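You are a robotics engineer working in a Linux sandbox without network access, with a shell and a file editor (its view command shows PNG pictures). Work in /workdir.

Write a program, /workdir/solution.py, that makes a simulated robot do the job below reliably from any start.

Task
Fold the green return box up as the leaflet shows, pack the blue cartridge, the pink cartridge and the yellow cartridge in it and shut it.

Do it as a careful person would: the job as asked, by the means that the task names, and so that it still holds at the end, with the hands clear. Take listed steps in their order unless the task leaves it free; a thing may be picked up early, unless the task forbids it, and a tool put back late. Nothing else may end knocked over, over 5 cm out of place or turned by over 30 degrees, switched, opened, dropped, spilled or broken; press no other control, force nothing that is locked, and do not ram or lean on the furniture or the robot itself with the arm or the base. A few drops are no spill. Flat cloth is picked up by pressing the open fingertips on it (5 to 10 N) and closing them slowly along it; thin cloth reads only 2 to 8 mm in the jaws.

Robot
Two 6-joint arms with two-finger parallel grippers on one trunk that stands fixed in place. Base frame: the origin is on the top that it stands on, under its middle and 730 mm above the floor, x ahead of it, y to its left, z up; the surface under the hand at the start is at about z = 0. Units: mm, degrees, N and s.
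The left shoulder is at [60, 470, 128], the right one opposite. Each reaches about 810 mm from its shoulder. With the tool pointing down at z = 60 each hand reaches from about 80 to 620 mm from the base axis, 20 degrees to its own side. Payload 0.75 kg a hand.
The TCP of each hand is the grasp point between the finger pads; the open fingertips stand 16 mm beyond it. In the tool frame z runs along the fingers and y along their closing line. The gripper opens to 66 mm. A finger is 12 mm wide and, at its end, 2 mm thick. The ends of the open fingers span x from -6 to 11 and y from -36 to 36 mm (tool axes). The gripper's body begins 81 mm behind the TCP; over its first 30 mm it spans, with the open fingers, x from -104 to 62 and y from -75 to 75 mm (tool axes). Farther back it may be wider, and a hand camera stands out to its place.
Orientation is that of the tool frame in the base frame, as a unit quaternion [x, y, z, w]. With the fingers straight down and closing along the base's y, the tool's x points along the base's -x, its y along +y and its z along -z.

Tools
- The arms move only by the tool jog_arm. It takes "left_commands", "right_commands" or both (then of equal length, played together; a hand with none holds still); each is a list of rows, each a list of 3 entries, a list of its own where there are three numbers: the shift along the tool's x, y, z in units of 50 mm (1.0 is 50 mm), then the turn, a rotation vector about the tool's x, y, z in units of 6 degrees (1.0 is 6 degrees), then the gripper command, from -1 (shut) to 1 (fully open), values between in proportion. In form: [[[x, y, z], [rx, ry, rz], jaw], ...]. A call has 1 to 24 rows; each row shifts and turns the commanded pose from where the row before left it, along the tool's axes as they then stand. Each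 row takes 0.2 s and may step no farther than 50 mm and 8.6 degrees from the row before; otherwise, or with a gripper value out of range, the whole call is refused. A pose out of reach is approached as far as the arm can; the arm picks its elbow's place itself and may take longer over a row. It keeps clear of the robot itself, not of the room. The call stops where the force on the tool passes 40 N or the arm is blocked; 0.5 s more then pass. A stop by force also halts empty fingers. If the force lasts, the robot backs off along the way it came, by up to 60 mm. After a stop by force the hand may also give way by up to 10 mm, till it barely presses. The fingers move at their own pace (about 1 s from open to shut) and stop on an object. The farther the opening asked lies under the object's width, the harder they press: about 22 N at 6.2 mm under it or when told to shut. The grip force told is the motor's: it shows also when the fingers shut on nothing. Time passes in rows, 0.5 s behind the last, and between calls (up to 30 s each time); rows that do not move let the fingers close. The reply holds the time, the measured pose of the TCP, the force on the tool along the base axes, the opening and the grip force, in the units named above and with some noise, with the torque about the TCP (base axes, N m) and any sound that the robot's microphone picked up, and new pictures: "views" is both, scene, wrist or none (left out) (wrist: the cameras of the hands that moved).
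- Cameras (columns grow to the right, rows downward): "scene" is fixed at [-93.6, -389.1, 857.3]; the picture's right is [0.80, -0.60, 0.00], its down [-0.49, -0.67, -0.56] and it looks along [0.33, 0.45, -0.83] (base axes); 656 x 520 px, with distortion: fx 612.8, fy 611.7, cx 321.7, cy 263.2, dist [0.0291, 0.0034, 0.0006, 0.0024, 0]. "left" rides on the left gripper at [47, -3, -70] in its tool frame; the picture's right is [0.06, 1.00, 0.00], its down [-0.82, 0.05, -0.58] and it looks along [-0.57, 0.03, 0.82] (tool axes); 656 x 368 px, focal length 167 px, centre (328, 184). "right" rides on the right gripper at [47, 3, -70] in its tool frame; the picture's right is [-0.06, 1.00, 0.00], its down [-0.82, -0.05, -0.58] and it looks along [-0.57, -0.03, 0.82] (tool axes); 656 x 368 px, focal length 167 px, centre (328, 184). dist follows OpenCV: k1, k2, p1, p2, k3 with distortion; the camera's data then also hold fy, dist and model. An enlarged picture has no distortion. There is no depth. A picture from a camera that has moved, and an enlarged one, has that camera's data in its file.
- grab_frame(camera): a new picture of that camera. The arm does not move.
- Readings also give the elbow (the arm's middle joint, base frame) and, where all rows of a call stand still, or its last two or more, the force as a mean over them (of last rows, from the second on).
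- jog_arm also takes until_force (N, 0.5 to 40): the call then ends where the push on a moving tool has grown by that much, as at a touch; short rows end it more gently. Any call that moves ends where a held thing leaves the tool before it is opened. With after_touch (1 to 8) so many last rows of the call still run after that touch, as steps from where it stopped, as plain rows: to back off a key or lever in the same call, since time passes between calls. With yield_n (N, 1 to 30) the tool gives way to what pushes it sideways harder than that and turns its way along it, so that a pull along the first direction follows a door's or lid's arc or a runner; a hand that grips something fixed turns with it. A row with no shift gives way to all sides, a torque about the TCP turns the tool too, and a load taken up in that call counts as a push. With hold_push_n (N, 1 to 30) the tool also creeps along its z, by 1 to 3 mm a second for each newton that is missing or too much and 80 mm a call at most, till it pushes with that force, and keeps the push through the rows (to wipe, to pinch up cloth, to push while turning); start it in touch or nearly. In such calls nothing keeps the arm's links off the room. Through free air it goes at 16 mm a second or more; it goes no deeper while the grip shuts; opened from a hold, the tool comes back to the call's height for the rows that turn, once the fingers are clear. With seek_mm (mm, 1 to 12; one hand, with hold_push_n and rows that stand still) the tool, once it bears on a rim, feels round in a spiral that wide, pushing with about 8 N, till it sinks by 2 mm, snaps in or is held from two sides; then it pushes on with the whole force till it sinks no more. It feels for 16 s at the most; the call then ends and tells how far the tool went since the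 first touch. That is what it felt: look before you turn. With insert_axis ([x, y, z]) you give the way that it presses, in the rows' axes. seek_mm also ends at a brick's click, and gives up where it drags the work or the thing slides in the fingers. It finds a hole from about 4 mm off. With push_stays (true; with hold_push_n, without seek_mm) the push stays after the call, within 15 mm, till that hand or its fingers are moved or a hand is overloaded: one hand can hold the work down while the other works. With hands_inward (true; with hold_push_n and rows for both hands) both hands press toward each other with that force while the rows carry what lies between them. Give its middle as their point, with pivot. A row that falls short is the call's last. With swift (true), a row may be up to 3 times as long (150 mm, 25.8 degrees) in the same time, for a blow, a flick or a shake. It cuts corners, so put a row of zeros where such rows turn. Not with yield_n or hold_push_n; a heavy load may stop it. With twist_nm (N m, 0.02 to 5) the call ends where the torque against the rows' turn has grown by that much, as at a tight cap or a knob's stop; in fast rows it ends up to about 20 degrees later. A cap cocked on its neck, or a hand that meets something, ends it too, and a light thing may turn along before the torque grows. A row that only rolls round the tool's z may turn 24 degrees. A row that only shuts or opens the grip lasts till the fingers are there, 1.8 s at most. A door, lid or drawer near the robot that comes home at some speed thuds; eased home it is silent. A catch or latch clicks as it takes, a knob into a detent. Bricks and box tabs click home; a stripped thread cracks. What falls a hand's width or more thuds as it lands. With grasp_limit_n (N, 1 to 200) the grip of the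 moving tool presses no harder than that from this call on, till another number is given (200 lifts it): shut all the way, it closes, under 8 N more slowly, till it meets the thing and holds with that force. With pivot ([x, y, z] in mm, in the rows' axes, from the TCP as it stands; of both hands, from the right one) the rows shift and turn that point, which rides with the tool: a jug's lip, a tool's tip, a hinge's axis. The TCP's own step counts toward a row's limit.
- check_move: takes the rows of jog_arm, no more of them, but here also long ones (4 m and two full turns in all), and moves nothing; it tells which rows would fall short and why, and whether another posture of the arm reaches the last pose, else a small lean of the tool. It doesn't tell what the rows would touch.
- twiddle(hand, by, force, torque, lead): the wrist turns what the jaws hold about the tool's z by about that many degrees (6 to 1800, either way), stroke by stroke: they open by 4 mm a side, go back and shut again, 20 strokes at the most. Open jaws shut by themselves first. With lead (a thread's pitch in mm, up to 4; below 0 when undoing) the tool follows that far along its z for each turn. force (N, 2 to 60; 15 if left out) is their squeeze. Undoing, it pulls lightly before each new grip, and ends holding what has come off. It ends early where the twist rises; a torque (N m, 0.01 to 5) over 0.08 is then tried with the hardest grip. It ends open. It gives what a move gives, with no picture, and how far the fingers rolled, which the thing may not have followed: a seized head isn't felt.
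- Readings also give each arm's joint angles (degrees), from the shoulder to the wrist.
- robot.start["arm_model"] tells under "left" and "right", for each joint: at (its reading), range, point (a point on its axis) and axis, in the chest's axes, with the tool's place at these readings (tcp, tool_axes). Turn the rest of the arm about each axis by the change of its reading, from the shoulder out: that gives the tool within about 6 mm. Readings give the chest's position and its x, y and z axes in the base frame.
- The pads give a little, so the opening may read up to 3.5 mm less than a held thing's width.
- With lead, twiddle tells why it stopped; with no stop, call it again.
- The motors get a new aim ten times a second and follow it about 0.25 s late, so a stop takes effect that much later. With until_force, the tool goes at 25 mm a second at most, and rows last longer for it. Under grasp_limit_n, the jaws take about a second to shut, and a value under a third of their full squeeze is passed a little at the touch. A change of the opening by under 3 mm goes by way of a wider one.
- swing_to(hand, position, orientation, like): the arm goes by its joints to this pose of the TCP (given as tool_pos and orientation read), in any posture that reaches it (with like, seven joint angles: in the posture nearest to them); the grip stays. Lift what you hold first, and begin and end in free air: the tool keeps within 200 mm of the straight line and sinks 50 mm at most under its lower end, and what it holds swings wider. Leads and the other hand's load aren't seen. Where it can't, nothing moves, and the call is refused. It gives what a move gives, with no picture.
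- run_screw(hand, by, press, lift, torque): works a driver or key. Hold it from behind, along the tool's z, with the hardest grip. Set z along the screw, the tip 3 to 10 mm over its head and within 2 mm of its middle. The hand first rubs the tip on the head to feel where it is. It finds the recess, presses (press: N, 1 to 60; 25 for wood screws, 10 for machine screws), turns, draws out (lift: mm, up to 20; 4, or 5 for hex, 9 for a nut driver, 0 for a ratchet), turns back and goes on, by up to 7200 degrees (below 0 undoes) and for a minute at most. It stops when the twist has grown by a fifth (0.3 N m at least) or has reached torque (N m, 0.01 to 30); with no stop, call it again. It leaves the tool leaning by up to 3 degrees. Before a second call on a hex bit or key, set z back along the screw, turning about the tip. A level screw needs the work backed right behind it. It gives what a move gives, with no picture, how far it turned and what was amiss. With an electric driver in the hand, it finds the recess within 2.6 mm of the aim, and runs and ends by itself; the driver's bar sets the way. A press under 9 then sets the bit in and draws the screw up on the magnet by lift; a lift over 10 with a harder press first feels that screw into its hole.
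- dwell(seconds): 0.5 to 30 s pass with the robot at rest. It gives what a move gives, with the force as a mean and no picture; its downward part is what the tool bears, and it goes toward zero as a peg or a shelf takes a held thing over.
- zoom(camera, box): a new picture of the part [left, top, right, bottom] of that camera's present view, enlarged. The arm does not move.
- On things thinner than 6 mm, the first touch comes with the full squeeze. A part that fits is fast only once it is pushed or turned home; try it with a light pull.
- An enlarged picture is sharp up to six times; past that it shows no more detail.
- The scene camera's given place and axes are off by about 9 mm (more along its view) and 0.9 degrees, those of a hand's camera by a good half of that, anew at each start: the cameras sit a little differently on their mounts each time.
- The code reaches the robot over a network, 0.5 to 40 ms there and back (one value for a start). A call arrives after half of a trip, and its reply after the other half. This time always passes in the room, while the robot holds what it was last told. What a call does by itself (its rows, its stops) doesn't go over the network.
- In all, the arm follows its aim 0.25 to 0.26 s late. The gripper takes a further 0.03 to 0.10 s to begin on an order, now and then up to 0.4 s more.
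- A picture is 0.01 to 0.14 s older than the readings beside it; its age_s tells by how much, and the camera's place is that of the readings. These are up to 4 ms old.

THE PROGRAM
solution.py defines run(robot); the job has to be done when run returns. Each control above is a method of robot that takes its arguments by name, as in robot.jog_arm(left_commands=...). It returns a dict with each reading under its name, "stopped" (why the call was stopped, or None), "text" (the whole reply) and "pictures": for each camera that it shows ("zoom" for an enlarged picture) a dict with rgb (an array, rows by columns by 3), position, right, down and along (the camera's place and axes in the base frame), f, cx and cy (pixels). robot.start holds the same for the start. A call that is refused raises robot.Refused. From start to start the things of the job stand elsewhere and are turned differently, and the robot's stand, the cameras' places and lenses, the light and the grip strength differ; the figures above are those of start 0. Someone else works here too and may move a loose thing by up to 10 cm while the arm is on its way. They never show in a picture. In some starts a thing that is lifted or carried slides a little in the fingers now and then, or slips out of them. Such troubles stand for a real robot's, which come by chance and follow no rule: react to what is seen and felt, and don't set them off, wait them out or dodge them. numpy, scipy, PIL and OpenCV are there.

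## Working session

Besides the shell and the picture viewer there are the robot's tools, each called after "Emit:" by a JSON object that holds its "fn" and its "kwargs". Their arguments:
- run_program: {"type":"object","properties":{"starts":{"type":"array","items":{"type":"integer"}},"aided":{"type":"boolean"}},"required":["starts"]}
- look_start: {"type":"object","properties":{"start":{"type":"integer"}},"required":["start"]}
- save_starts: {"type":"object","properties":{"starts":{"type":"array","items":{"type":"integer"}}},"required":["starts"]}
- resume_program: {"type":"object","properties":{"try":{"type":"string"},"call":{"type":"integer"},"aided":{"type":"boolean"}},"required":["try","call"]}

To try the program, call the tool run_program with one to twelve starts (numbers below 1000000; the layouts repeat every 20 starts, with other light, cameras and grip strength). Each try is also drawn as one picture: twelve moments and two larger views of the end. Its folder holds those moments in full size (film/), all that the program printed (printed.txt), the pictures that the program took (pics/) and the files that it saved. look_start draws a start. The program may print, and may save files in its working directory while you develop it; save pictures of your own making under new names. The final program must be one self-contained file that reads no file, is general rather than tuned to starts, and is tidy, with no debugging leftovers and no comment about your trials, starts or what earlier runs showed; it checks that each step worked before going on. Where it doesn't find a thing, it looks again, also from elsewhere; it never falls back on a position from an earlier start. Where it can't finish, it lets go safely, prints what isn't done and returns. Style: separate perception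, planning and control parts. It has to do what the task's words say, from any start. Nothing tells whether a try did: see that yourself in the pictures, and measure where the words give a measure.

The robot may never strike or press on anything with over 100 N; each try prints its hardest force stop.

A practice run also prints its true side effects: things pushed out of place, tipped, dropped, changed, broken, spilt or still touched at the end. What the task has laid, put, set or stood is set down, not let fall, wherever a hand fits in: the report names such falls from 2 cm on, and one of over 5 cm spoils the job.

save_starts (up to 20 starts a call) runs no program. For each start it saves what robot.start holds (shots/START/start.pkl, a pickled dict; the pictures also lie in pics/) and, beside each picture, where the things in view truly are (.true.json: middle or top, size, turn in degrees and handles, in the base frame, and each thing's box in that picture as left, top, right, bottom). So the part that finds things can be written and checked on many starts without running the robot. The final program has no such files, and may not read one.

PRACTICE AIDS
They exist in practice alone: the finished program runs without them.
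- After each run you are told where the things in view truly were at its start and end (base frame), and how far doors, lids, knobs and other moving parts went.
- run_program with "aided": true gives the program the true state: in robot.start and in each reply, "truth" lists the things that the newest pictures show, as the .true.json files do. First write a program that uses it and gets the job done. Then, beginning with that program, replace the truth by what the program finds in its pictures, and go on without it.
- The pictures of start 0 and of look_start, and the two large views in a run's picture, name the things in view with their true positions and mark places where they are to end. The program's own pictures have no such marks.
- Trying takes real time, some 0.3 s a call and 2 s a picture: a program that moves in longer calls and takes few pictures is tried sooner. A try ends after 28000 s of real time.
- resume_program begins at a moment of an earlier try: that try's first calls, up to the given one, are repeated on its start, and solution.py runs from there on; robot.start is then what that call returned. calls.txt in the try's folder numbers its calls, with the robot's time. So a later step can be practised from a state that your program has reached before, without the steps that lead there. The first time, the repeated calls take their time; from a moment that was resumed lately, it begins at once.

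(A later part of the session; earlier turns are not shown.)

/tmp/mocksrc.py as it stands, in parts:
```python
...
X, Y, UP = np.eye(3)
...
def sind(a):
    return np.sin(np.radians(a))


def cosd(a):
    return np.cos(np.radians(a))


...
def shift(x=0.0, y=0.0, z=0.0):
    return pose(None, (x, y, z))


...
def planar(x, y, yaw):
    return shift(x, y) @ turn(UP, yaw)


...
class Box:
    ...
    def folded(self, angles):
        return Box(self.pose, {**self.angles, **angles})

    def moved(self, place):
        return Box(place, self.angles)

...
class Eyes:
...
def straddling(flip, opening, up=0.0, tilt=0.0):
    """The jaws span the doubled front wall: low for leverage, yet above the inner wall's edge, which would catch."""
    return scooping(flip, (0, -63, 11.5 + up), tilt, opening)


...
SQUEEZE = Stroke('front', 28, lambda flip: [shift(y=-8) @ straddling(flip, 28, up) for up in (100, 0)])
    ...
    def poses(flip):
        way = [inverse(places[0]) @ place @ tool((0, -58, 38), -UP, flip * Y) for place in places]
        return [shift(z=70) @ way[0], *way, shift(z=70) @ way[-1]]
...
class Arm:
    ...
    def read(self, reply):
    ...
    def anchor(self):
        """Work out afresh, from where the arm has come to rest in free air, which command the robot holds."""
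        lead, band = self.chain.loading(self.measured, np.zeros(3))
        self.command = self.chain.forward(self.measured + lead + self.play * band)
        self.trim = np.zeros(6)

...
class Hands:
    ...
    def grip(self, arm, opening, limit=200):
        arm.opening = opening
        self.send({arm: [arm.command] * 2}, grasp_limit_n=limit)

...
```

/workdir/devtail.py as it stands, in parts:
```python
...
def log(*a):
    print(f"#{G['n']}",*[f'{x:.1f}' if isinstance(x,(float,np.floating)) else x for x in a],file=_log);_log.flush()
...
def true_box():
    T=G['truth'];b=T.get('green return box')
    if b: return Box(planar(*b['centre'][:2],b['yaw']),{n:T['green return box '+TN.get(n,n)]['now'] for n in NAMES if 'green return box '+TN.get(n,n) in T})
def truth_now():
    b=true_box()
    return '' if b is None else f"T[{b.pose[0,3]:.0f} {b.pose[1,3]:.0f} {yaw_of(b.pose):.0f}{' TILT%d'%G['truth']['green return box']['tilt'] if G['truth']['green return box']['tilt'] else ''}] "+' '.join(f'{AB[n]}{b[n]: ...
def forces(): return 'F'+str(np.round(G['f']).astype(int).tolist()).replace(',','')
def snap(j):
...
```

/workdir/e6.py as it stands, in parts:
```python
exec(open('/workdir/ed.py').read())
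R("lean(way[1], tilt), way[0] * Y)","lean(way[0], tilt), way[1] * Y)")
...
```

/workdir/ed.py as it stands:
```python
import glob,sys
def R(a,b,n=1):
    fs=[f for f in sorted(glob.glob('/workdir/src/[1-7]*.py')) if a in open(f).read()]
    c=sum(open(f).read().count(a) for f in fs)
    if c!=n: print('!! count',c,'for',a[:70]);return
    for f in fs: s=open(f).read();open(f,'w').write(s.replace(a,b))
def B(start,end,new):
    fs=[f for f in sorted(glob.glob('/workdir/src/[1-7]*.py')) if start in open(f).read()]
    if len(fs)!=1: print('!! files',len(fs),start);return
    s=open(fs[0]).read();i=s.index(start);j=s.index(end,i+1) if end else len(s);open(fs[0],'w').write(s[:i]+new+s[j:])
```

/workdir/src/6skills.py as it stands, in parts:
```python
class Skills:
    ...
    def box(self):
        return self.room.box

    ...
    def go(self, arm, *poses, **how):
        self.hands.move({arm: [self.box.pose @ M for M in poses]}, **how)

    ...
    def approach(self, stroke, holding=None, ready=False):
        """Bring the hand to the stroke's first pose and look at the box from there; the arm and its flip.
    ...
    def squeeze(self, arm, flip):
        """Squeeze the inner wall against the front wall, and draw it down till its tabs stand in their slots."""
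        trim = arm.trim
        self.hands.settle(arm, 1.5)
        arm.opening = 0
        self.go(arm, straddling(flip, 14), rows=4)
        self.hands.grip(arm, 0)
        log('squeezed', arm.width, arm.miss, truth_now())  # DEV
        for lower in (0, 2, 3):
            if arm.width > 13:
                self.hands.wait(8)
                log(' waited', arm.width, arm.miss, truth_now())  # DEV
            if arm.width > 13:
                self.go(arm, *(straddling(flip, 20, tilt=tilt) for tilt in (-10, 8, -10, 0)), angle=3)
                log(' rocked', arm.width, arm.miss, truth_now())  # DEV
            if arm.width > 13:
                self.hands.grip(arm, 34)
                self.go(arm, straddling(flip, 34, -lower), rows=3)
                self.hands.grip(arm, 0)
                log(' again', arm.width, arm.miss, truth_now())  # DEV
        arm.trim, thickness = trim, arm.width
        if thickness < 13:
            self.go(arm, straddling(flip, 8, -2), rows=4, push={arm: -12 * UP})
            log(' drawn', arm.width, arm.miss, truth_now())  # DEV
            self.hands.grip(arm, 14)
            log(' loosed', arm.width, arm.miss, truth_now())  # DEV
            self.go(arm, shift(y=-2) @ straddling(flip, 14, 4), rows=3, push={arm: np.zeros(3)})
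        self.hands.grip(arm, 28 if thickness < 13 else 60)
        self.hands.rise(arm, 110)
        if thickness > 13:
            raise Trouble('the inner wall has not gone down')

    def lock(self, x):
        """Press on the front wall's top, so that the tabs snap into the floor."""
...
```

View /workdir/v/a.png

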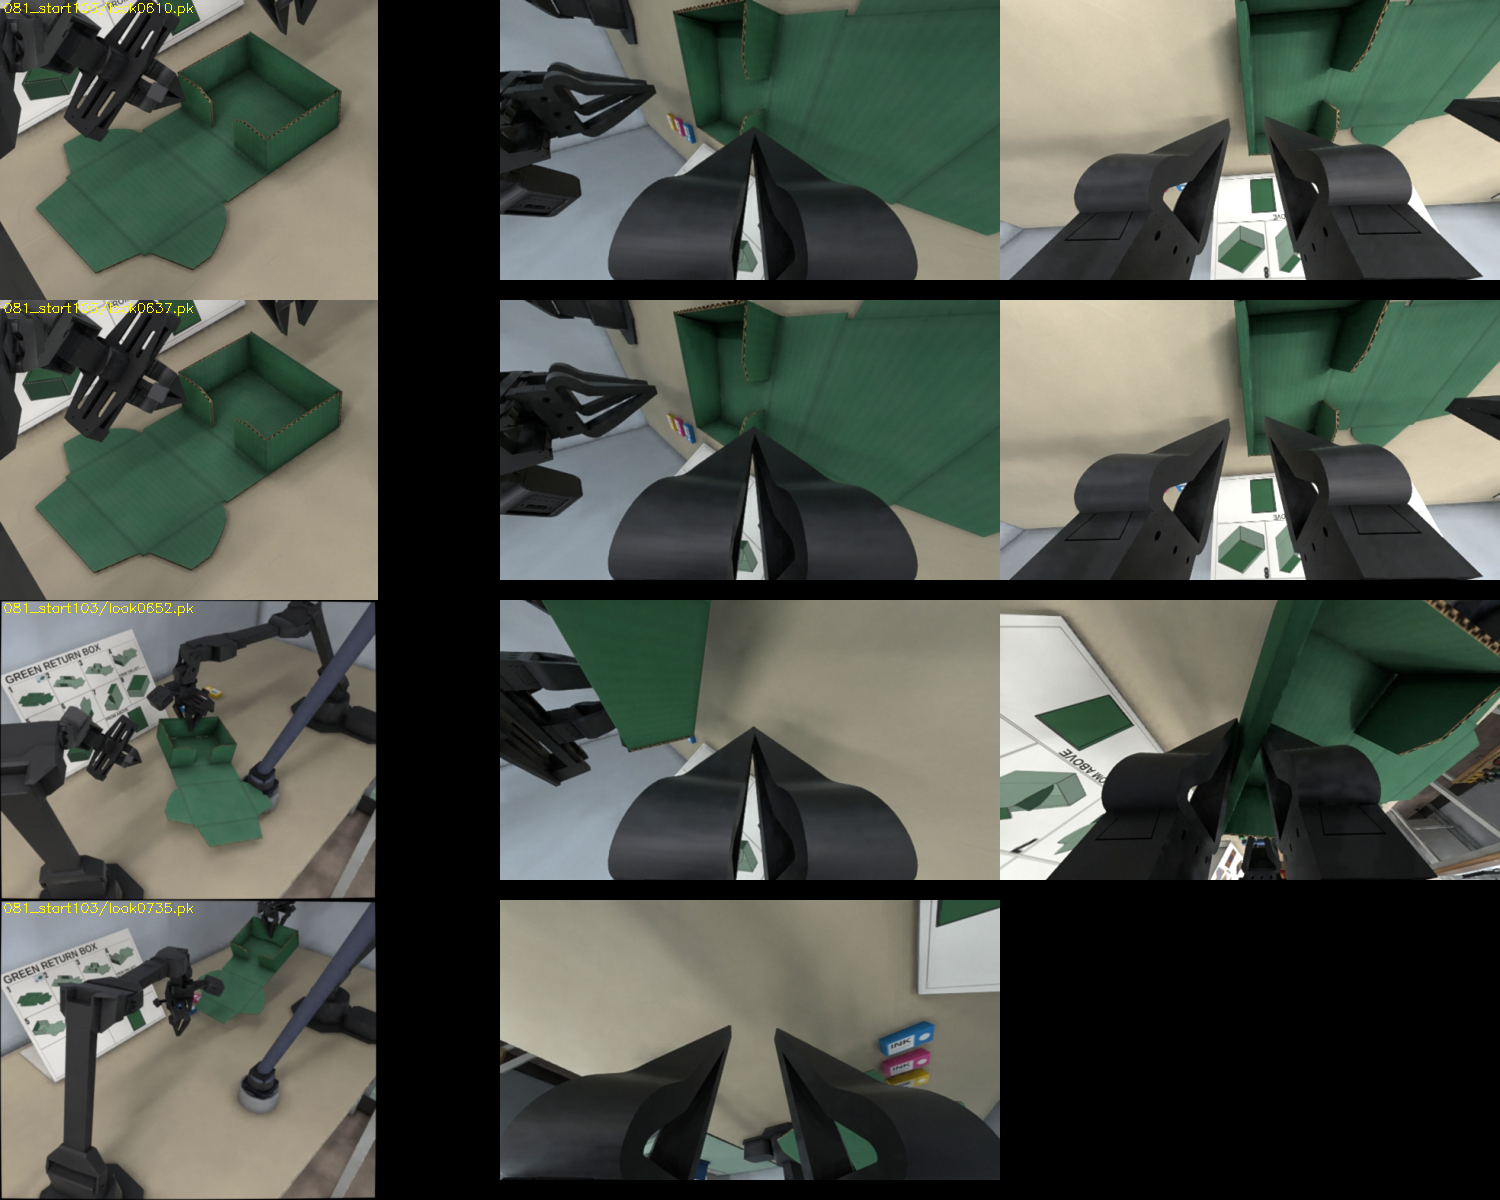

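```bash
cd /workdir; cat > e.py <<'E'
exec(open('/workdir/ed.py').read())
B('''        if thickness < 13:
            self.go(arm, straddling(flip, 8, -2)''','''        self.hands.grip(arm, 28 if''','''        if thickness < 13:
            self.hands.grip(arm, 0, limit=6)
            log(' light', arm.width, arm.squeeze, arm.miss, tabs())  # DEV
            self.go(arm, straddling(flip, 8, -5), rows=5, push={arm: -18 * UP})
            log(' drawn', arm.width, arm.squeeze, arm.miss, tabs())  # DEV
            self.hands.grip(arm, 0, limit=3)
            log(' lighter', arm.width, arm.squeeze, arm.miss, tabs())  # DEV
            self.hands.grip(arm, 14)
            log(' loosed', arm.width, arm.miss, tabs())  # DEV
            self.go(arm, shift(y=-2) @ straddling(flip, 14, 2), rows=3, push={arm: np.zeros(3)})
            log(' up', arm.width, arm.miss, tabs())  # DEV
''')
R("log('squeezed', arm.width, arm.miss, truth_now())","log('squeezed', arm.width, arm.miss, tabs())")
s=open('devtail.py').read()
s=s.replace("def forces():","""def tabs():
    b=true_box()
    if b is None: return ''
    f,w,i=b['front'],b['top'],b['inner']
    return 'WT%.1f sum%.1f y%.2f z%.2f boxz%.0f tilt%d'%(w,w+i,-58.2*cosd(f)-6.6*cosd(f+w)-60.2*cosd(f+w+i),1.5+58.2*sind(f)+6.6*sind(f+w)+60.2*sind(f+w+i),G['truth']['green return box']['centre'][2],G['truth']['green return box']['tilt'])
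def forces():""")
open('devtail.py','w').write(s)
E
python e.py; sed -n '/def squeeze/,/def lock/p' src/6skills.py; ./build "RESUME=[('081_start103',3,5)];HOOK='h2.py'"
cat > h2.py <<'E'
arm=j.roles['front'];rear=j.roles['rear']
j.room.box=j.box.moved(planar(231,68,-2.9)).folded(dict(front=86,top=76,inner=103));j.unsure={}
for a in j.hands.arms: a.anchor()
j.room.cartridges={}
for k in range(2):
    arm, flip = j.approach(SQUEEZE);log('before',tabs())
    j.go(arm, SQUEEZE.poses(flip)[1], step=10, free=True)
    j.squeeze(arm, flip);log('after',tabs())
j.lock(0);log(tabs())
E
grep -n "" runs/081_start103/calls.txt | sed -n '602,608p'; ./lg 081_start106 | sed -n '/CK8/,$p' | cut -c1-150;  ./lg 081_start112 | tail -12 | cut -c1-250; ./lg 081_start110 | grep -a -B6 -A8 "43 N" | cut -c1-150 | head -30
```

```text
    def squeeze(self, arm, flip):
        """Squeeze the inner wall against the front wall, and draw it down till its tabs stand in their slots."""
        trim = arm.trim
        self.hands.settle(arm, 1.5)
        arm.opening = 0
        self.go(arm, straddling(flip, 14), rows=4)
        self.hands.grip(arm, 0)
        log('squeezed', arm.width, arm.miss, tabs())  # DEV
        for lower in (0, 2, 3):
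            if arm.width > 13:
                self.hands.wait(8)
                log(' waited', arm.width, arm.miss, truth_now())  # DEV
            if arm.width > 13:
                self.go(arm, *(straddling(flip, 20, tilt=tilt) for tilt in (-10, 8, -10, 0)), angle=3)
                log(' rocked', arm.width, arm.miss, truth_now())  # DEV
            if arm.width > 13:
                self.hands.grip(arm, 34)
                self.go(arm, straddling(flip, 34, -lower), rows=3)
                self.hands.grip(arm, 0)
                log(' again', arm.width, arm.miss, truth_now())  # DEV
        arm.trim, thickness = trim, arm.width
        if thickness < 13:
            self.hands.grip(arm, 0, limit=6)
            log(' light', arm.width, arm.squeeze, arm.miss, tabs())  # DEV
            self.go(arm, straddling(flip, 8, -5), rows=5, push={arm: -18 * UP})
            log(' drawn', arm.width, arm.squeeze, arm.miss, tabs())  # DEV
            self.hands.grip(arm, 0, limit=3)
            log(' lighter', arm.width, arm.squeeze, arm.miss, tabs())  # DEV
            self.hands.grip(arm, 14)
            log(' loosed', arm.width, arm.miss, tabs())  # DEV
            self.go(arm, shift(y=-2) @ straddling(flip, 14, 2), rows=3, push={arm: np.zeros(3)})
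            log(' up', arm.width, arm.miss, tabs())  # DEV
        self.hands.grip(arm, 28 if thickness < 13 else 60)
        self.hands.rise(arm, 110)
        if thickness > 13:
            raise Trouble('the inner wall has not gone down')

    def lock(self, x):
602:602 937.4 s jog_arm
603:603 938.5 s jog_arm
604:604 939.6 s jog_arm
605:605 940.5 s jog_arm
606:606 941.7 s jog_arm
607:607 944.9 s jog_arm
608:608 944.9 s zoom
#870 CK8 pack the cartridges clock 1348 real 1453 
#874 look2 532/223 [209 61 -176.5] 
#879 look3 691/296 [210 60 -176.7] 
#887 under [0.5 0.8 0.6] F[[-2 2 14] [1 0 -4]] 
#889 pushed [-1. 2. -1.5] 
#892 lowered [-1.3 2.4 -0.4] F[[2 -4 -2] [-2 -6 2]] 
#894 swept [-2.8 -5.7 6.9] [-1.6 0.7 -3. ] F[[-2 8 -2] [-1 -4 7]] 
#895 risen [-2.2 -6.7 10.9] [-1.6 -1. -8.8] F[[1 1 -10] [0 -6 9]] 
#896 tuck [59.5 63. ] [-2.7 -2.6 4.9] [-2. -1.6 -10.9] F[[0 1 -1] [-2 -7 8]] 
#899 snap
#900 tuck [66.5 70. ] [-2.7 -4.7 7.3] [-1.7 -3.4 -14.4] F[[5 -4 -7] [-2 -7 9]] 
#903 snap
#904 tuck [73.5 77. ] [-3.3 -5.4 8.5] [-2.4 -4.1 -21.8] F[[4 -6 -2] [-2 -10 15]] 
#907 snap
#908 TROUBLE the flap has not gone in tuck:2061<shut:2239<attempt:2112
#920 look2 643/247 [210 91 -177.1] BW48 L31 LF75
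#923 look2 565/290 [210 91 -177.1] 
#928 look3 754/399 [210 90 -177.3] 
#936 under [0.5 1.1 1.3] F[[0 -2 14] [-1 -6 0]] 
#937 pushed [-1.3 0.5 -2.2] 
#940 lowered [-1.2 2.9 2.8] F[[4 -3 -1] [-2 -7 2]] 
#942 swept [-2.9 -4.1 3.7] [-1.2 2. 2.1] F[[-2 6 -2] [-1 -7 4]] 
#943 risen [-2.9 -2.8 -0.6] [-1.2 1.8 1.8] F[[-1 1 -4] [-1 -5 2]] 
#944 tuck [59.5 63. ] [-2.8 -2. 0.1] [-1.3 1.4 1.9] F[[0 0 3] [-2 -7 1]] 
#945 tuck [66.5 70. ] [-1.9 -0.8 0.3] [-1.3 1.4 2.1] F[[3 -4 -3] [-3 -7 1]] 
#946 tuck [73.5 77. ] [-1.9 -2. 0.6] [-1.4 1.3 2.6] F[[1 -3 -2] [-2 -9 2]] 
#950 shut [56.9 56.9] 
#959 look2 581/330 [210 93 -177.1] BW87 L90 LF74
#960 CK9 shut the lid clock 1510 real 1644 
#922 lowered [0.9 -1.4 0.2] F[[-1 7 2] [1 3 -2]] 
#924 swept [0.9 2.3 3. ] [1.3 0. -0.7] F[[0 6 3] [-1 -6 0]] 
#925 risen [3.4 0.2 1.5] [1.3 0.4 -1. ] F[[0 3 2] [-3 0 -5]] 
#926 tuck [59.5 63. ] [-0.8 0.5 0.2] [0.9 -2.1 0.2] F[[-1 8 1] [1 -1 2]] 
#927 tuck [66.5 70. ] [-1.1 0.2 -2. ] [1.1 -2.1 0.1] F[[0 6 2] [0 4 0]] 
#928 tuck [73.5 77. ] [-0.9 0.5 -2.3] [1. -2.6 -0.6] F[[-1 8 2] [0 4 -2]] 
#933 shut [57.1 57. ] 
#938 ! None ['right hand out of reach, approached as far as the arm can: row 5 (row 5: joint 4 at its end (1 is at the shoulder); short by 16.0 mm and 5.0 degrees)']
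#938 TROUBLE a move fell short send:1418<follow:1430<swing:1459<travel:1534<go_home:1539
#944 look2 468/402 [158 -64 -12.0] BW89 L86 LF83
#949 look2 420/367 [159 -66 -11.9] BW87 L86 LF86
#950 CK9 shut the lid clock 1504 real 1628 
#700 look2 309/280 [133 -29 -10.4] 
#703 look2 453/112 [133 -26 -10.8] 
#715 pry flap 1 table 1.3 card 3.8 angle -2.0 width 46.9 46.8 19.2
#721 look2 430/87 [134 -29 -10.6] LF20
#724 look2 604/147 [134 -29 -10.6] 
#729 look3 654/172 [134 -29 -10.6] 
#742 ! stopped in row 4 (left hand):  43 N  []
#742 TROUBLE stopped in row 4 (left hand):  43 N  send:1418<follow:1430<move:1449<go:1526<fold:1865
#753 look2 593/157 [133 -27 -10.0] LF21
#756 look2 399/184 [133 -29 -9.7] 
#772 look2 386/264 [139 2 -10.9] 
#776 look2 593/184 [140 4 -11.0] 
#782 look3 661/190 [140 4 -10.9] 
#792 fold flap 120 [-0.2 -0.3 -0.3] 
#797 look3 427/170 [140 4 -10.8] LF71
#803 look2 542/159 [140 4 -10.9] 
```

Emit:
{"fn": "resume_program", "kwargs": {"try": "081_start103", "call": 606, "aided": true}}

```text
start 103: the program ran to its end; ended at 1003 s after 56 calls; force stops 0; side effects: none; picture: runs/082_start103/film.png
truly, at the start (base frame, mm): green return box middle [143.0, 134.0, 2.0], turned -21.0 degrees; blue cartridge middle [234.0, -64.0, 8.0], turned -19.0 degrees; green return box inside top [144.0, 135.0, 3.0], turned -21.0 degrees; pink cartridge middle [347.0, 15.0, 8.0], turned 167.0 degrees; yellow cartridge middle [217.0, -208.0, 8.0], turned 133.0 degrees; leaflet middle [514.0, 120.0, 133.0], turned -90.0 degrees; green return box right back ear middle [278.0, 177.0, 2.0], turned to 0.0 degrees (shut 90.0, open 0.0); green return box right lid wing middle [298.0, 267.0, 2.0], turned to 0.0 degrees (shut 90.0, open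 0.0); green return box right side middle [247.0, 95.0, 2.0], turned to -0.0 degrees (shut 90.0, open 0.0); green return box lid middle [206.0, 299.0, 2.0], turned to -0.0 degrees (shut 90.0, open 0.0); green return box back wall middle [175.0, 219.0, 2.0], turned to -0.0 degrees (shut 90.0, open 0.0); green return box right front ear middle [216.0, 13.0, 2.0], turned to -0.0 degrees (shut 90.0, open 0.0); green return box lid flap middle [234.0, 374.0, 2.0], turned to -0.0 degrees (shut 90.0, open 0.0); green return box inner wall middle [88.0, -11.0, 2.0], turned to -0.0 degrees (shut 90.0, open 0.0); green return box wall top middle [100.0, 19.0, 2.0], turned to -0.0 degrees (shut 90.0, open 0.0); green return box front wall middle [111.0, 49.0, 2.0], turned to -0.0 degrees (shut 90.0, open 0.0)
truly, at the end (base frame, mm): green return box middle [225.0, 68.0, 2.0], turned -4.0 degrees; blue cartridge middle [416.0, -173.0, 8.0], turned 0.0 degrees; green return box inside top [225.0, 70.0, 3.0], turned -4.0 degrees; pink cartridge middle [416.0, -243.0, 8.0], turned 0.0 degrees; yellow cartridge middle [419.0, -314.0, 8.0], turned -1.0 degrees; green return box wall top middle [221.0, 10.0, 60.0], turned to 89.3 degrees (shut 90.0, open 0.0); green return box inner wall middle [221.0, 14.0, 31.0], turned to 90.0 degrees (shut 90.0, open 0.0); green return box front wall middle [221.0, 7.0, 31.0], turned to 89.5 degrees (shut 90.0, open 0.0); green return box left front ear middle [169.0, 13.0, 31.0], turned to 89.6 degrees (shut 90.0, open 0.0); green return box back wall middle [231.0, 159.0, 2.0], turned to -0.1 degrees (shut 90.0, open 0.0); green return box right back ear middle [281.0, 122.0, 31.0], turned to 91.8 degrees (shut 90.0, open 0.0); green return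 box left back ear middle [177.0, 129.0, 31.0], turned to 91.6 degrees (shut 90.0, open 0.0); green return box lid middle [237.0, 244.0, 2.0], turned to -0.0 degrees (shut 90.0, open 0.0); green return box left side middle [144.0, 74.0, 31.0], turned to 89.8 degrees (shut 90.0, open 0.0); green return box right side middle [306.0, 63.0, 31.0], turned to 89.8 degrees (shut 90.0, open 0.0); green return box right lid wing middle [334.0, 241.0, 2.0], turned to 0.3 degrees (shut 90.0, open 0.0)
truly, parts that move: green return box right back ear turns from 90 (shut) to 0 (open) degrees: 0 at the start, -46.9 to 159.8 on the way, 91.8 at the end; green return box right lid wing turns from 90 (shut) to 0 (open) degrees: 0 at the start, 0 to 0.4 on the way, 0.3 at the end; green return box right side turns from 90 (shut) to 0 (open) degrees: -0 at the start, -0 to 151.7 on the way, 89.8 at the end; green return box lid turns from 90 (shut) to 0 (open) degrees: -0 at the start, -0.2 to 1 on the way, -0 at the end; green return box back wall turns from 90 (shut) to 0 (open) degrees: -0 at the start, -1.4 to 1 on the way, -0.1 at the end; green return box right front ear turns from 90 (shut) to 0 (open) degrees: -0 at the start, -46.9 to 146.5 on the way, 89.6 at the end; green return box lid flap turns from 90 (shut) to 0 (open) degrees: -0 at the start, -0 to 0.1 on the way, 0.1 at the end; green return box inner wall turns from 90 (shut) to 0 (open) degrees: -0 at the start, -0 to 110.2 on the way, 90 at the end
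```

```bash
cd /workdir; ./lg 082_start103
```

```text
#467 look3 854/113 d[4.0 -1.9 0.1] WT76/70
#468 before WT69.8 sum177.9 y8.40 z1.85 boxz2 tilt0
#473 squeezed 8.3 [1.2 0.5 -0.1] WT69.9 sum180.1 y6.09 z1.77 boxz2 tilt0
#474 light 9.1 8.4 [1.2 0.2 -0.2] WT69.9 sum180.0 y6.20 z1.77 boxz2 tilt0
#475 ! None ['heard: click, click']
#475 drawn 9.3 7.0 [2.9 -1.3 5.4] WT80.8 sum180.4 y6.10 z0.59 boxz2 tilt0
#476 lighter 9.1 2.9 [2.9 -1.3 5.5] WT80.8 sum180.4 y6.10 z0.59 boxz2 tilt0
#477 loosed 13.9 [2.1 -1. 5.4] WT80.7 sum179.2 y7.36 z0.62 boxz2 tilt0
#478 up 13.9 [3.2 -1.2 1.4] WT80.7 sum179.2 y7.36 z0.62 boxz2 tilt0
#481 after WT80.7 sum179.2 y7.36 z0.62 boxz2 tilt0
#485 look3 839/115 d[4.1 -1.4 -0.4] 
#486 before WT80.7 sum179.2 y7.36 z0.62 boxz2 tilt0
#492 squeezed 8.2 [-1. 0.1 -0.5] WT80.8 sum180.4 y6.10 z0.59 boxz2 tilt0
#493 light 9.0 8.2 [-0.8 -0.1 -0.6] WT80.8 sum180.3 y6.20 z0.59 boxz2 tilt0
#494 drawn 9.3 6.9 [0.2 0.2 5.1] WT81.9 sum180.4 y6.12 z0.46 boxz2 tilt0
#495 lighter 9.3 3.3 [0.3 0.5 5.7] WT81.9 sum180.4 y6.12 z0.46 boxz2 tilt0
#496 loosed 14.1 [-0.2 0.7 5.5] WT81.7 sum179.2 y7.38 z0.51 boxz2 tilt0
#497 up 14.1 [0.9 0.3 1.1] WT81.7 sum179.2 y7.38 z0.51 boxz2 tilt0
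#500 after WT81.7 sum179.2 y7.38 z0.51 boxz2 tilt0
#504 look3 738/102 d[4.1 -1.6 0.1] WT76/82
#516 lock [59. 59.] 2 T[225 68 -4] RBE92 LBE92
#518 WT89.3 sum179.3 y7.35 z-0.35 boxz2 tilt0
```

```bash
cd /workdir; cat > e.py <<'E'
exec(open('/workdir/ed.py').read())
R('''            self.hands.grip(arm, 0, limit=3)
            log(' lighter', arm.width, arm.squeeze, arm.miss, tabs())  # DEV
''','')
R('''"""Squeeze the inner wall against the front wall, and draw it down till its tabs stand in their slots."""''',
'''"""Squeeze the inner wall against the front wall; then slide down on it, to draw its tabs into their slots."""''')
E
python e.py; ./lg 081_start110 | sed -n '/CK5/,/CK6/p' | cut -c1-150 | head -40; grep -a -n "^--74[0-3] " runs/081_start110/texts.txt | cut -c1-400; ./lg 081_start115 | sed -n '/CK1/,/CK2/p' | cut -c1-150 | head -24;  grep -a -n "^--21[3-5] " runs/081_start115/texts.txt | cut -c1-400; python sv.py v/a.png e runs/081_start110/look0729.pk runs/081_start110/look0753.pk
```

```text
#683 CK5 lock the front wall clock 1052 real 1159 
#687 look2 493/199 [215 58 1.6] 
#700 look2 309/280 [133 -29 -10.4] 
#703 look2 453/112 [133 -26 -10.8] 
#715 pry flap 1 table 1.3 card 3.8 angle -2.0 width 46.9 46.8 19.2
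#721 look2 430/87 [134 -29 -10.6] LF20
#724 look2 604/147 [134 -29 -10.6] 
#729 look3 654/172 [134 -29 -10.6] 
#742 ! stopped in row 4 (left hand):  43 N  []
#742 TROUBLE stopped in row 4 (left hand):  43 N  send:1418<follow:1430<move:1449<go:1526<fold:1865
#753 look2 593/157 [133 -27 -10.0] LF21
#756 look2 399/184 [133 -29 -9.7] 
#772 look2 386/264 [139 2 -10.9] 
#776 look2 593/184 [140 4 -11.0] 
#782 look3 661/190 [140 4 -10.9] 
#792 fold flap 120 [-0.2 -0.3 -0.3] 
#797 look3 427/170 [140 4 -10.8] LF71
#803 look2 542/159 [140 4 -10.9] 
#813 pry right wing 1 table 1.1 card 3.9 angle -1.8 width 49.5 47.0 13.9
#819 look2 465/218 [138 3 -10.4] RLW21
#822 look2 546/187 [139 4 -10.3] 
#833 pry left wing -1 table 1.3 card 3.7 angle -1.9 width 51.7 46.9 13.2
#839 look2 485/210 [141 1 -10.8] LLW20
#842 look2 364/203 [141 -2 -10.4] 
#851 look2 457/172 [176 -28 12.5] 
#854 look2 474/99 [175 -27 12.2] 
#859 look3 567/80 [176 -27 12.2] 
#869 fold right wing 158 [-0.9 -0.2 0.2] 
#874 look3 353/118 [175 -26 12.1] RLW95
#883 look2 436/101 [175 -26 12.1] 
#888 look3 538/98 [175 -26 12.1] 
#903 fold left wing 158 [0.5 0.3 0.8] 
#908 look3 457/130 [175 -25 12.0] LLW96
#910 CK6 fold the lid's wings and flap in clock 1421 real 1553 
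740:--740 jog_arm 
741:--741 jog_arm 
742:--742 jog_arm stops so far: 1, the hardest at 43 N / stopped in row 4 (left hand): the force on the tool passed its limit at 43 N (the readings are from after the stop); the commanded pose is now the measured one
743:--743 jog_arm stops so far: 1, the hardest at 43 N
#172 CK1 lay the blank ready clock 328 real 342 
#175 look2 494/132 [151 106 9.1] 
#184 look3 599/133 [150 105 9.1] 
#190 drag [155. 175.] -0.0 [-2.4 2.1 -0.9] [-0.2 1.1 -0.4] 
#199 look3 753/97 [159 166 2.8] 
#203 look2 590/61 [158 166 2.8] 
#215 ! stopped in row 1 (left hand):  40 N  []
#215 TROUBLE stopped in row 1 (left hand):  40 N  send:1418<grip:1498<pry:1835<start_crease:1807<fold_up:2160
#222 look2 721/53 [154 165 3.1] RS0
#226 look2 584/76 [153 165 3.1] 
#238 pry right side 1 table 1.3 card 3.8 angle -1.9 width 56.3 54.6 9.2
#244 look2 482/82 [153 164 3.0] RS19
#247 look2 504/46 [154 165 3.0] 
#259 pry left side -1 table 0.6 card 3.5 angle -1.8 width 58.4 54.4 9.7
#265 look2 401/119 [158 164 3.2] LS17
#269 look2 524/90 [157 163 3.3] 
#274 look3 609/110 [157 164 3.3] 
#292 fold right side 151 [-2.1 0. 0. ] 
#297 look3 497/141 [154 165 4.1] RS89 RBE-18 RFE-25
#304 look2 530/42 [154 165 3.9] 
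#310 look3 720/53 [154 165 3.9] 
#325 fold left side 151 [0. -0.5 0.2] 
#330 look3 586/269 [156 166 3.6] LS89 LBE-21 LFE-21
#332 CK2 fold the side walls up clock 569 real 591 
213:--213 jog_arm 
214:--214 jog_arm 
215:--215 jog_arm stops so far: 1, the hardest at 40 N / stopped in row 1 (left hand): the force on the tool passed its limit at 40 N (the readings are from after the stop); the commanded pose is now the measured one
```

View /workdir/v/a.png

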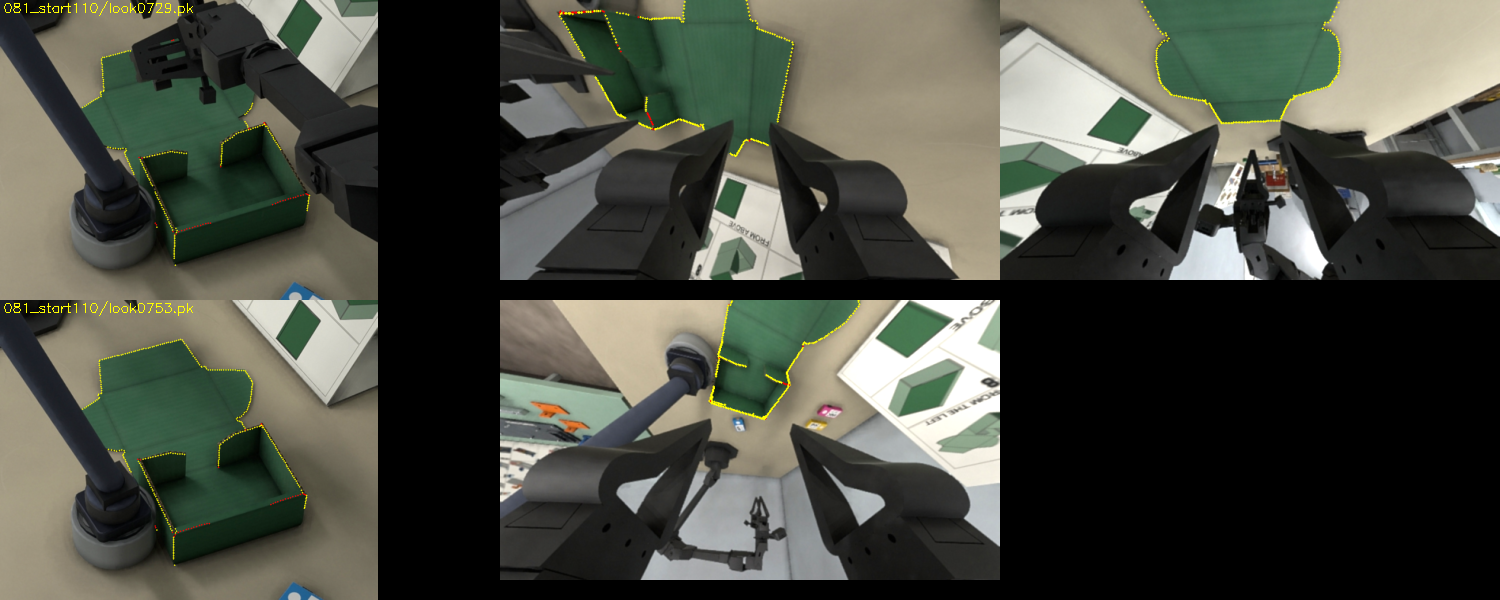

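```bash
cd /workdir && ./build final && wc -l solution.py && grep -n -E "log\(|snap|# DEV|open\(|pickle" solution.py | head; python -m pyflakes solution.py; awk 'length>120' solution.py | wc -l; head -40 solution.py
```

```text
2228 solution.py
1973:        """Press on the front wall's top, so that the tabs snap into the floor."""
0
"""Folds the green return box up, packs the three cartridges in it and shuts it."""
import re
from collections import namedtuple
from contextlib import suppress
from itertools import product

import cv2
import numpy as np
from scipy.optimize import least_squares
from scipy.spatial.distance import cdist
from scipy.spatial.transform import Rotation

HANDS = ('left', 'right')
X, Y, UP = np.eye(3)


class Trouble(Exception):
    """A step could not be done."""


class Blocked(Trouble):
    """The robot cut a move short."""


# ---------------------------------------------------------------- geometry

def unit(v):
    v = np.asarray(v, float)
    return v / np.linalg.norm(v)


def sind(a):
    return np.sin(np.radians(a))


def cosd(a):
    return np.cos(np.radians(a))
def rot(vector):
python3.13: No module named pyflakes
```

Emit:
{"fn": "run_program", "kwargs": {"starts": [123,124,125,131,133,136,137,138,139,130,126,141], "aided": false}}

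```text
start 123: the program ran to its end; ended at 1553 s after 996 calls; force stops 1, the hardest at 40 N; side effects: none; picture: runs/083_start123/film.png
truly, at the start (base frame, mm): green return box middle [143.0, 134.0, 2.0], turned -21.0 degrees; blue cartridge middle [234.0, -64.0, 8.0], turned -19.0 degrees; green return box inside top [144.0, 136.0, 3.0], turned -21.0 degrees; pink cartridge middle [347.0, 15.0, 8.0], turned 167.0 degrees; yellow cartridge middle [217.0, -208.0, 8.0], turned 134.0 degrees; leaflet middle [514.0, 120.0, 133.0], turned -90.0 degrees; green return box right back ear middle [278.0, 177.0, 2.0], turned to 0.0 degrees (shut 90.0, open 0.0); green return box right lid wing middle [298.0, 267.0, 2.0], turned to 0.0 degrees (shut 90.0, open 0.0); green return box right side middle [247.0, 95.0, 2.0], turned to -0.0 degrees (shut 90.0, open 0.0); green return box back wall middle [175.0, 219.0, 2.0], turned to -0.0 degrees (shut 90.0, open 0.0); green return box lid middle [205.0, 299.0, 2.0], turned to -0.0 degrees (shut 90.0, open 0.0); green return box right front ear middle [216.0, 13.0, 2.0], turned to -0.0 degrees (shut 90.0, open 0.0); green return box lid flap middle [234.0, 374.0, 2.0], turned to -0.0 degrees (shut 90.0, open 0.0); green return box front wall middle [111.0, 49.0, 2.0], turned to -0.0 degrees (shut 90.0, open 0.0); green return box inner wall middle [88.0, -11.0, 2.0], turned to -0.0 degrees (shut 90.0, open 0.0); green return box wall top middle [100.0, 19.0, 2.0], turned to -0.0 degrees (shut 90.0, open 0.0)
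truly, at the end (base frame, mm): green return box middle [189.0, -27.0, 2.0], turned -2.0 degrees; green return box inside top [189.0, -25.0, 3.0], turned -2.0 degrees; guide post middle [169.0, 591.0, 43.0], turned 90.0 degrees; guide post middle [121.0, 591.0, 43.0], turned 90.0 degrees; wing nut middle [235.0, 615.0, 12.0], turned -90.0 degrees; wing nut middle [290.0, 615.0, 12.0], turned -90.0 degrees; guide post middle [169.0, 639.0, 43.0], turned 90.0 degrees; bale marker middle [350.0, 615.0, 9.0], turned -90.0 degrees; guide post middle [121.0, 639.0, 43.0], turned 90.0 degrees; green return box wall top middle [187.0, -85.0, 60.0], turned to 88.7 degrees (shut 90.0, open 0.0); green return box front wall middle [187.0, -89.0, 31.0], turned to 89.5 degrees (shut 90.0, open 0.0); green return box inner wall middle [187.0, -81.0, 31.0], turned to 90.6 degrees (shut 90.0, open 0.0); green return box lid flap middle [187.0, -77.0, 33.0], turned to 86.5 degrees (shut 90.0, open 0.0); leaflet middle [514.0, 120.0, 133.0], turned -90.0 degrees; green return box right side middle [271.0, -30.0, 31.0], turned to 89.9 degrees (shut 90.0, open 0.0); green return box right lid wing middle [265.0, -25.0, 37.0], turned to 93.6 degrees (shut 90.0, open 0.0)
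truly, parts that move: green return box right back ear turns from 90 (shut) to 0 (open) degrees: 0 at the start, -46.1 to 161.7 on the way, 92.9 at the end; green return box right lid wing turns from 90 (shut) to 0 (open) degrees: 0 at the start, 0 to 157.1 on the way, 93.6 at the end; green return box right side turns from 90 (shut) to 0 (open) degrees: -0 at the start, -0 to 151.5 on the way, 89.9 at the end; green return box back wall turns from 90 (shut) to 0 (open) degrees: -0 at the start, -0.7 to 90.5 on the way, 88 at the end; green return box lid turns from 90 (shut) to 0 (open) degrees: -0 at the start, -0.3 to 94.3 on the way, 93.3 at the end; green return box right front ear turns from 90 (shut) to 0 (open) degrees: -0 at the start, -46.1 to 149 on the way, 89.6 at the end; green return box lid flap turns from 90 (shut) to 0 (open) degrees: -0 at the start, -0 to 136.2 on the way, 86.5 at the end; green return box front wall turns from 90 (shut) to 0 (open) degrees: -0 at the start, -0.2 to 90.5 on the way, 89.5 at the end
The box is folded, packed and shut.

start 124: the program ran to its end; ended at 1369 s after 869 calls; force stops 0; side effects: none; picture: runs/083_start124/film.png
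truly, at the start (base frame, mm): green return box middle [269.0, 260.0, 2.0], turned -24.0 degrees; blue cartridge middle [314.0, -15.0, 8.0], turned 104.0 degrees; green return box inside top [270.0, 261.0, 3.0], turned -24.0 degrees; pink cartridge middle [138.0, 5.0, 8.0], turned -15.0 degrees; yellow cartridge middle [293.0, -169.0, 8.0], turned 165.0 degrees; green return box inner wall middle [205.0, 119.0, 2.0], turned to -0.0 degrees (shut 90.0, open 0.0); green return box right lid wing middle [432.0, 383.0, 2.0], turned to 0.0 degrees (shut 90.0, open 0.0); green return box right front ear middle [333.0, 134.0, 2.0], turned to -0.0 degrees (shut 90.0, open 0.0); green return box lid middle [342.0, 420.0, 2.0], turned to -0.0 degrees (shut 90.0, open 0.0); green return box wall top middle [218.0, 148.0, 2.0], turned to -0.0 degrees (shut 90.0, open 0.0); green return box right back ear middle [406.0, 294.0, 2.0], turned to 0.0 degrees (shut 90.0, open 0.0); green return box lid flap middle [375.0, 494.0, 2.0], turned to -0.0 degrees (shut 90.0, open 0.0); green return box back wall middle [307.0, 343.0, 2.0], turned to -0.0 degrees (shut 90.0, open 0.0); green return box front wall middle [231.0, 177.0, 2.0], turned to -0.0 degrees (shut 90.0, open 0.0); green return box left lid wing middle [254.0, 463.0, 2.0], turned to 0.0 degrees (shut 90.0, open 0.0); green return box right side middle [370.0, 214.0, 2.0], turned to -0.0 degrees (shut 90.0, open 0.0)
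truly, at the end (base frame, mm): green return box middle [204.0, -69.0, 2.0], turned -4.0 degrees; green return box inside top [204.0, -68.0, 3.0], turned -4.0 degrees; green return box wall top middle [199.0, -128.0, 59.0], turned to 93.6 degrees (shut 90.0, open 0.0); guide post middle [269.0, 691.0, 43.0], turned 90.0 degrees; guide post middle [221.0, 691.0, 43.0], turned 90.0 degrees; green return box front wall middle [199.0, -131.0, 31.0], turned to 89.5 degrees (shut 90.0, open 0.0); green return box inner wall middle [200.0, -124.0, 30.0], turned to 85.6 degrees (shut 90.0, open 0.0); green return box lid flap middle [200.0, -119.0, 32.0], turned to 86.3 degrees (shut 90.0, open 0.0); green return box left front ear middle [147.0, -124.0, 31.0], turned to 89.6 degrees (shut 90.0, open 0.0); guide post middle [269.0, 739.0, 43.0], turned 90.0 degrees; guide post middle [221.0, 739.0, 43.0], turned 90.0 degrees; wing nut middle [335.0, 715.0, 12.0], turned -90.0 degrees; green return box right side middle [285.0, -75.0, 31.0], turned to 89.8 degrees (shut 90.0, open 0.0); green return box lid middle [204.0, -62.0, 58.0], turned to 93.5 degrees (shut 90.0, open 0.0); leaflet middle [588.0, 192.0, 133.0], turned -92.0 degrees; bale marker middle [450.0, 715.0, 9.0], turned -90.0 degrees
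truly, parts that move: green return box inner wall turns from 90 (shut) to 0 (open) degrees: -0 at the start, -0 to 109.2 on the way, 85.6 at the end; green return box right lid wing turns from 90 (shut) to 0 (open) degrees: 0 at the start, 0 to 158.3 on the way, 93.9 at the end; green return box right front ear turns from 90 (shut) to 0 (open) degrees: -0 at the start, -53.1 to 146.9 on the way, 89.6 at the end; green return box lid turns from 90 (shut) to 0 (open) degrees: -0 at the start, -0.3 to 94.9 on the way, 93.5 at the end; green return box wall top turns from 90 (shut) to 0 (open) degrees: -0 at the start, -0.6 to 97 on the way, 93.6 at the end; green return box right back ear turns from 90 (shut) to 0 (open) degrees: 0 at the start, -53 to 159.7 on the way, 90.6 at the end; green return box lid flap turns from 90 (shut) to 0 (open) degrees: -0 at the start, -0 to 133.5 on the way, 86.3 at the end; green return box back wall turns from 90 (shut) to 0 (open) degrees: -0 at the start, -1.4 to 90.5 on the way, 88 at the end
The box is folded, packed and shut.

start 125: the program ran to its end; ended at 1637 s after 1061 calls; force stops 0; side effects: none; picture: runs/083_start125/film.png
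truly, at the start (base frame, mm): green return box middle [170.0, 244.0, 2.0], turned -27.0 degrees; blue cartridge middle [109.0, -15.0, 8.0], turned 76.0 degrees; green return box inside top [171.0, 245.0, 3.0], turned -27.0 degrees; pink cartridge middle [340.0, 45.0, 8.0], turned -50.0 degrees; yellow cartridge middle [393.0, -133.0, 8.0], turned 39.0 degrees; green return box right front ear middle [229.0, 116.0, 2.0], turned to -0.0 degrees (shut 90.0, open 0.0); green return box right side middle [269.0, 194.0, 2.0], turned to -0.0 degrees (shut 90.0, open 0.0); green return box right lid wing middle [338.0, 360.0, 2.0], turned to 0.0 degrees (shut 90.0, open 0.0); green return box lid flap middle [285.0, 473.0, 2.0], turned to -0.0 degrees (shut 90.0, open 0.0); green return box lid middle [249.0, 401.0, 2.0], turned to -0.0 degrees (shut 90.0, open 0.0); green return box inner wall middle [100.0, 105.0, 2.0], turned to -0.0 degrees (shut 90.0, open 0.0); green return box wall top middle [115.0, 134.0, 2.0], turned to -0.0 degrees (shut 90.0, open 0.0); green return box front wall middle [129.0, 163.0, 2.0], turned to -0.0 degrees (shut 90.0, open 0.0); green return box right back ear middle [308.0, 272.0, 2.0], turned to 0.0 degrees (shut 90.0, open 0.0); green return box back wall middle [211.0, 325.0, 2.0], turned to -0.0 degrees (shut 90.0, open 0.0); green return box left lid wing middle [163.0, 448.0, 2.0], turned to 0.0 degrees (shut 90.0, open 0.0)
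truly, at the end (base frame, mm): green return box middle [206.0, -62.0, 2.0], turned -2.0 degrees; green return box inside top [206.0, -60.0, 3.0], turned -2.0 degrees; guide post middle [269.0, 691.0, 43.0], turned 90.0 degrees; green return box wall top middle [204.0, -120.0, 59.0], turned to 92.2 degrees (shut 90.0, open 0.0); guide post middle [221.0, 691.0, 43.0], turned 90.0 degrees; green return box front wall middle [204.0, -124.0, 31.0], turned to 89.5 degrees (shut 90.0, open 0.0); green return box inner wall middle [204.0, -116.0, 31.0], turned to 87.1 degrees (shut 90.0, open 0.0); green return box lid flap middle [204.0, -112.0, 32.0], turned to 86.3 degrees (shut 90.0, open 0.0); green return box left front ear middle [152.0, -119.0, 31.0], turned to 89.6 degrees (shut 90.0, open 0.0); green return box lid middle [206.0, -55.0, 58.0], turned to 93.6 degrees (shut 90.0, open 0.0); green return box right side middle [287.0, -64.0, 31.0], turned to 89.9 degrees (shut 90.0, open 0.0); green return box right lid wing middle [281.0, -59.0, 37.0], turned to 94.5 degrees (shut 90.0, open 0.0); leaflet middle [616.0, 240.0, 133.0], turned -90.0 degrees; green return box left lid wing middle [130.0, -55.0, 37.0], turned to 93.6 degrees (shut 90.0, open 0.0); green return box left side middle [124.0, -59.0, 31.0], turned to 89.9 degrees (shut 90.0, open 0.0)
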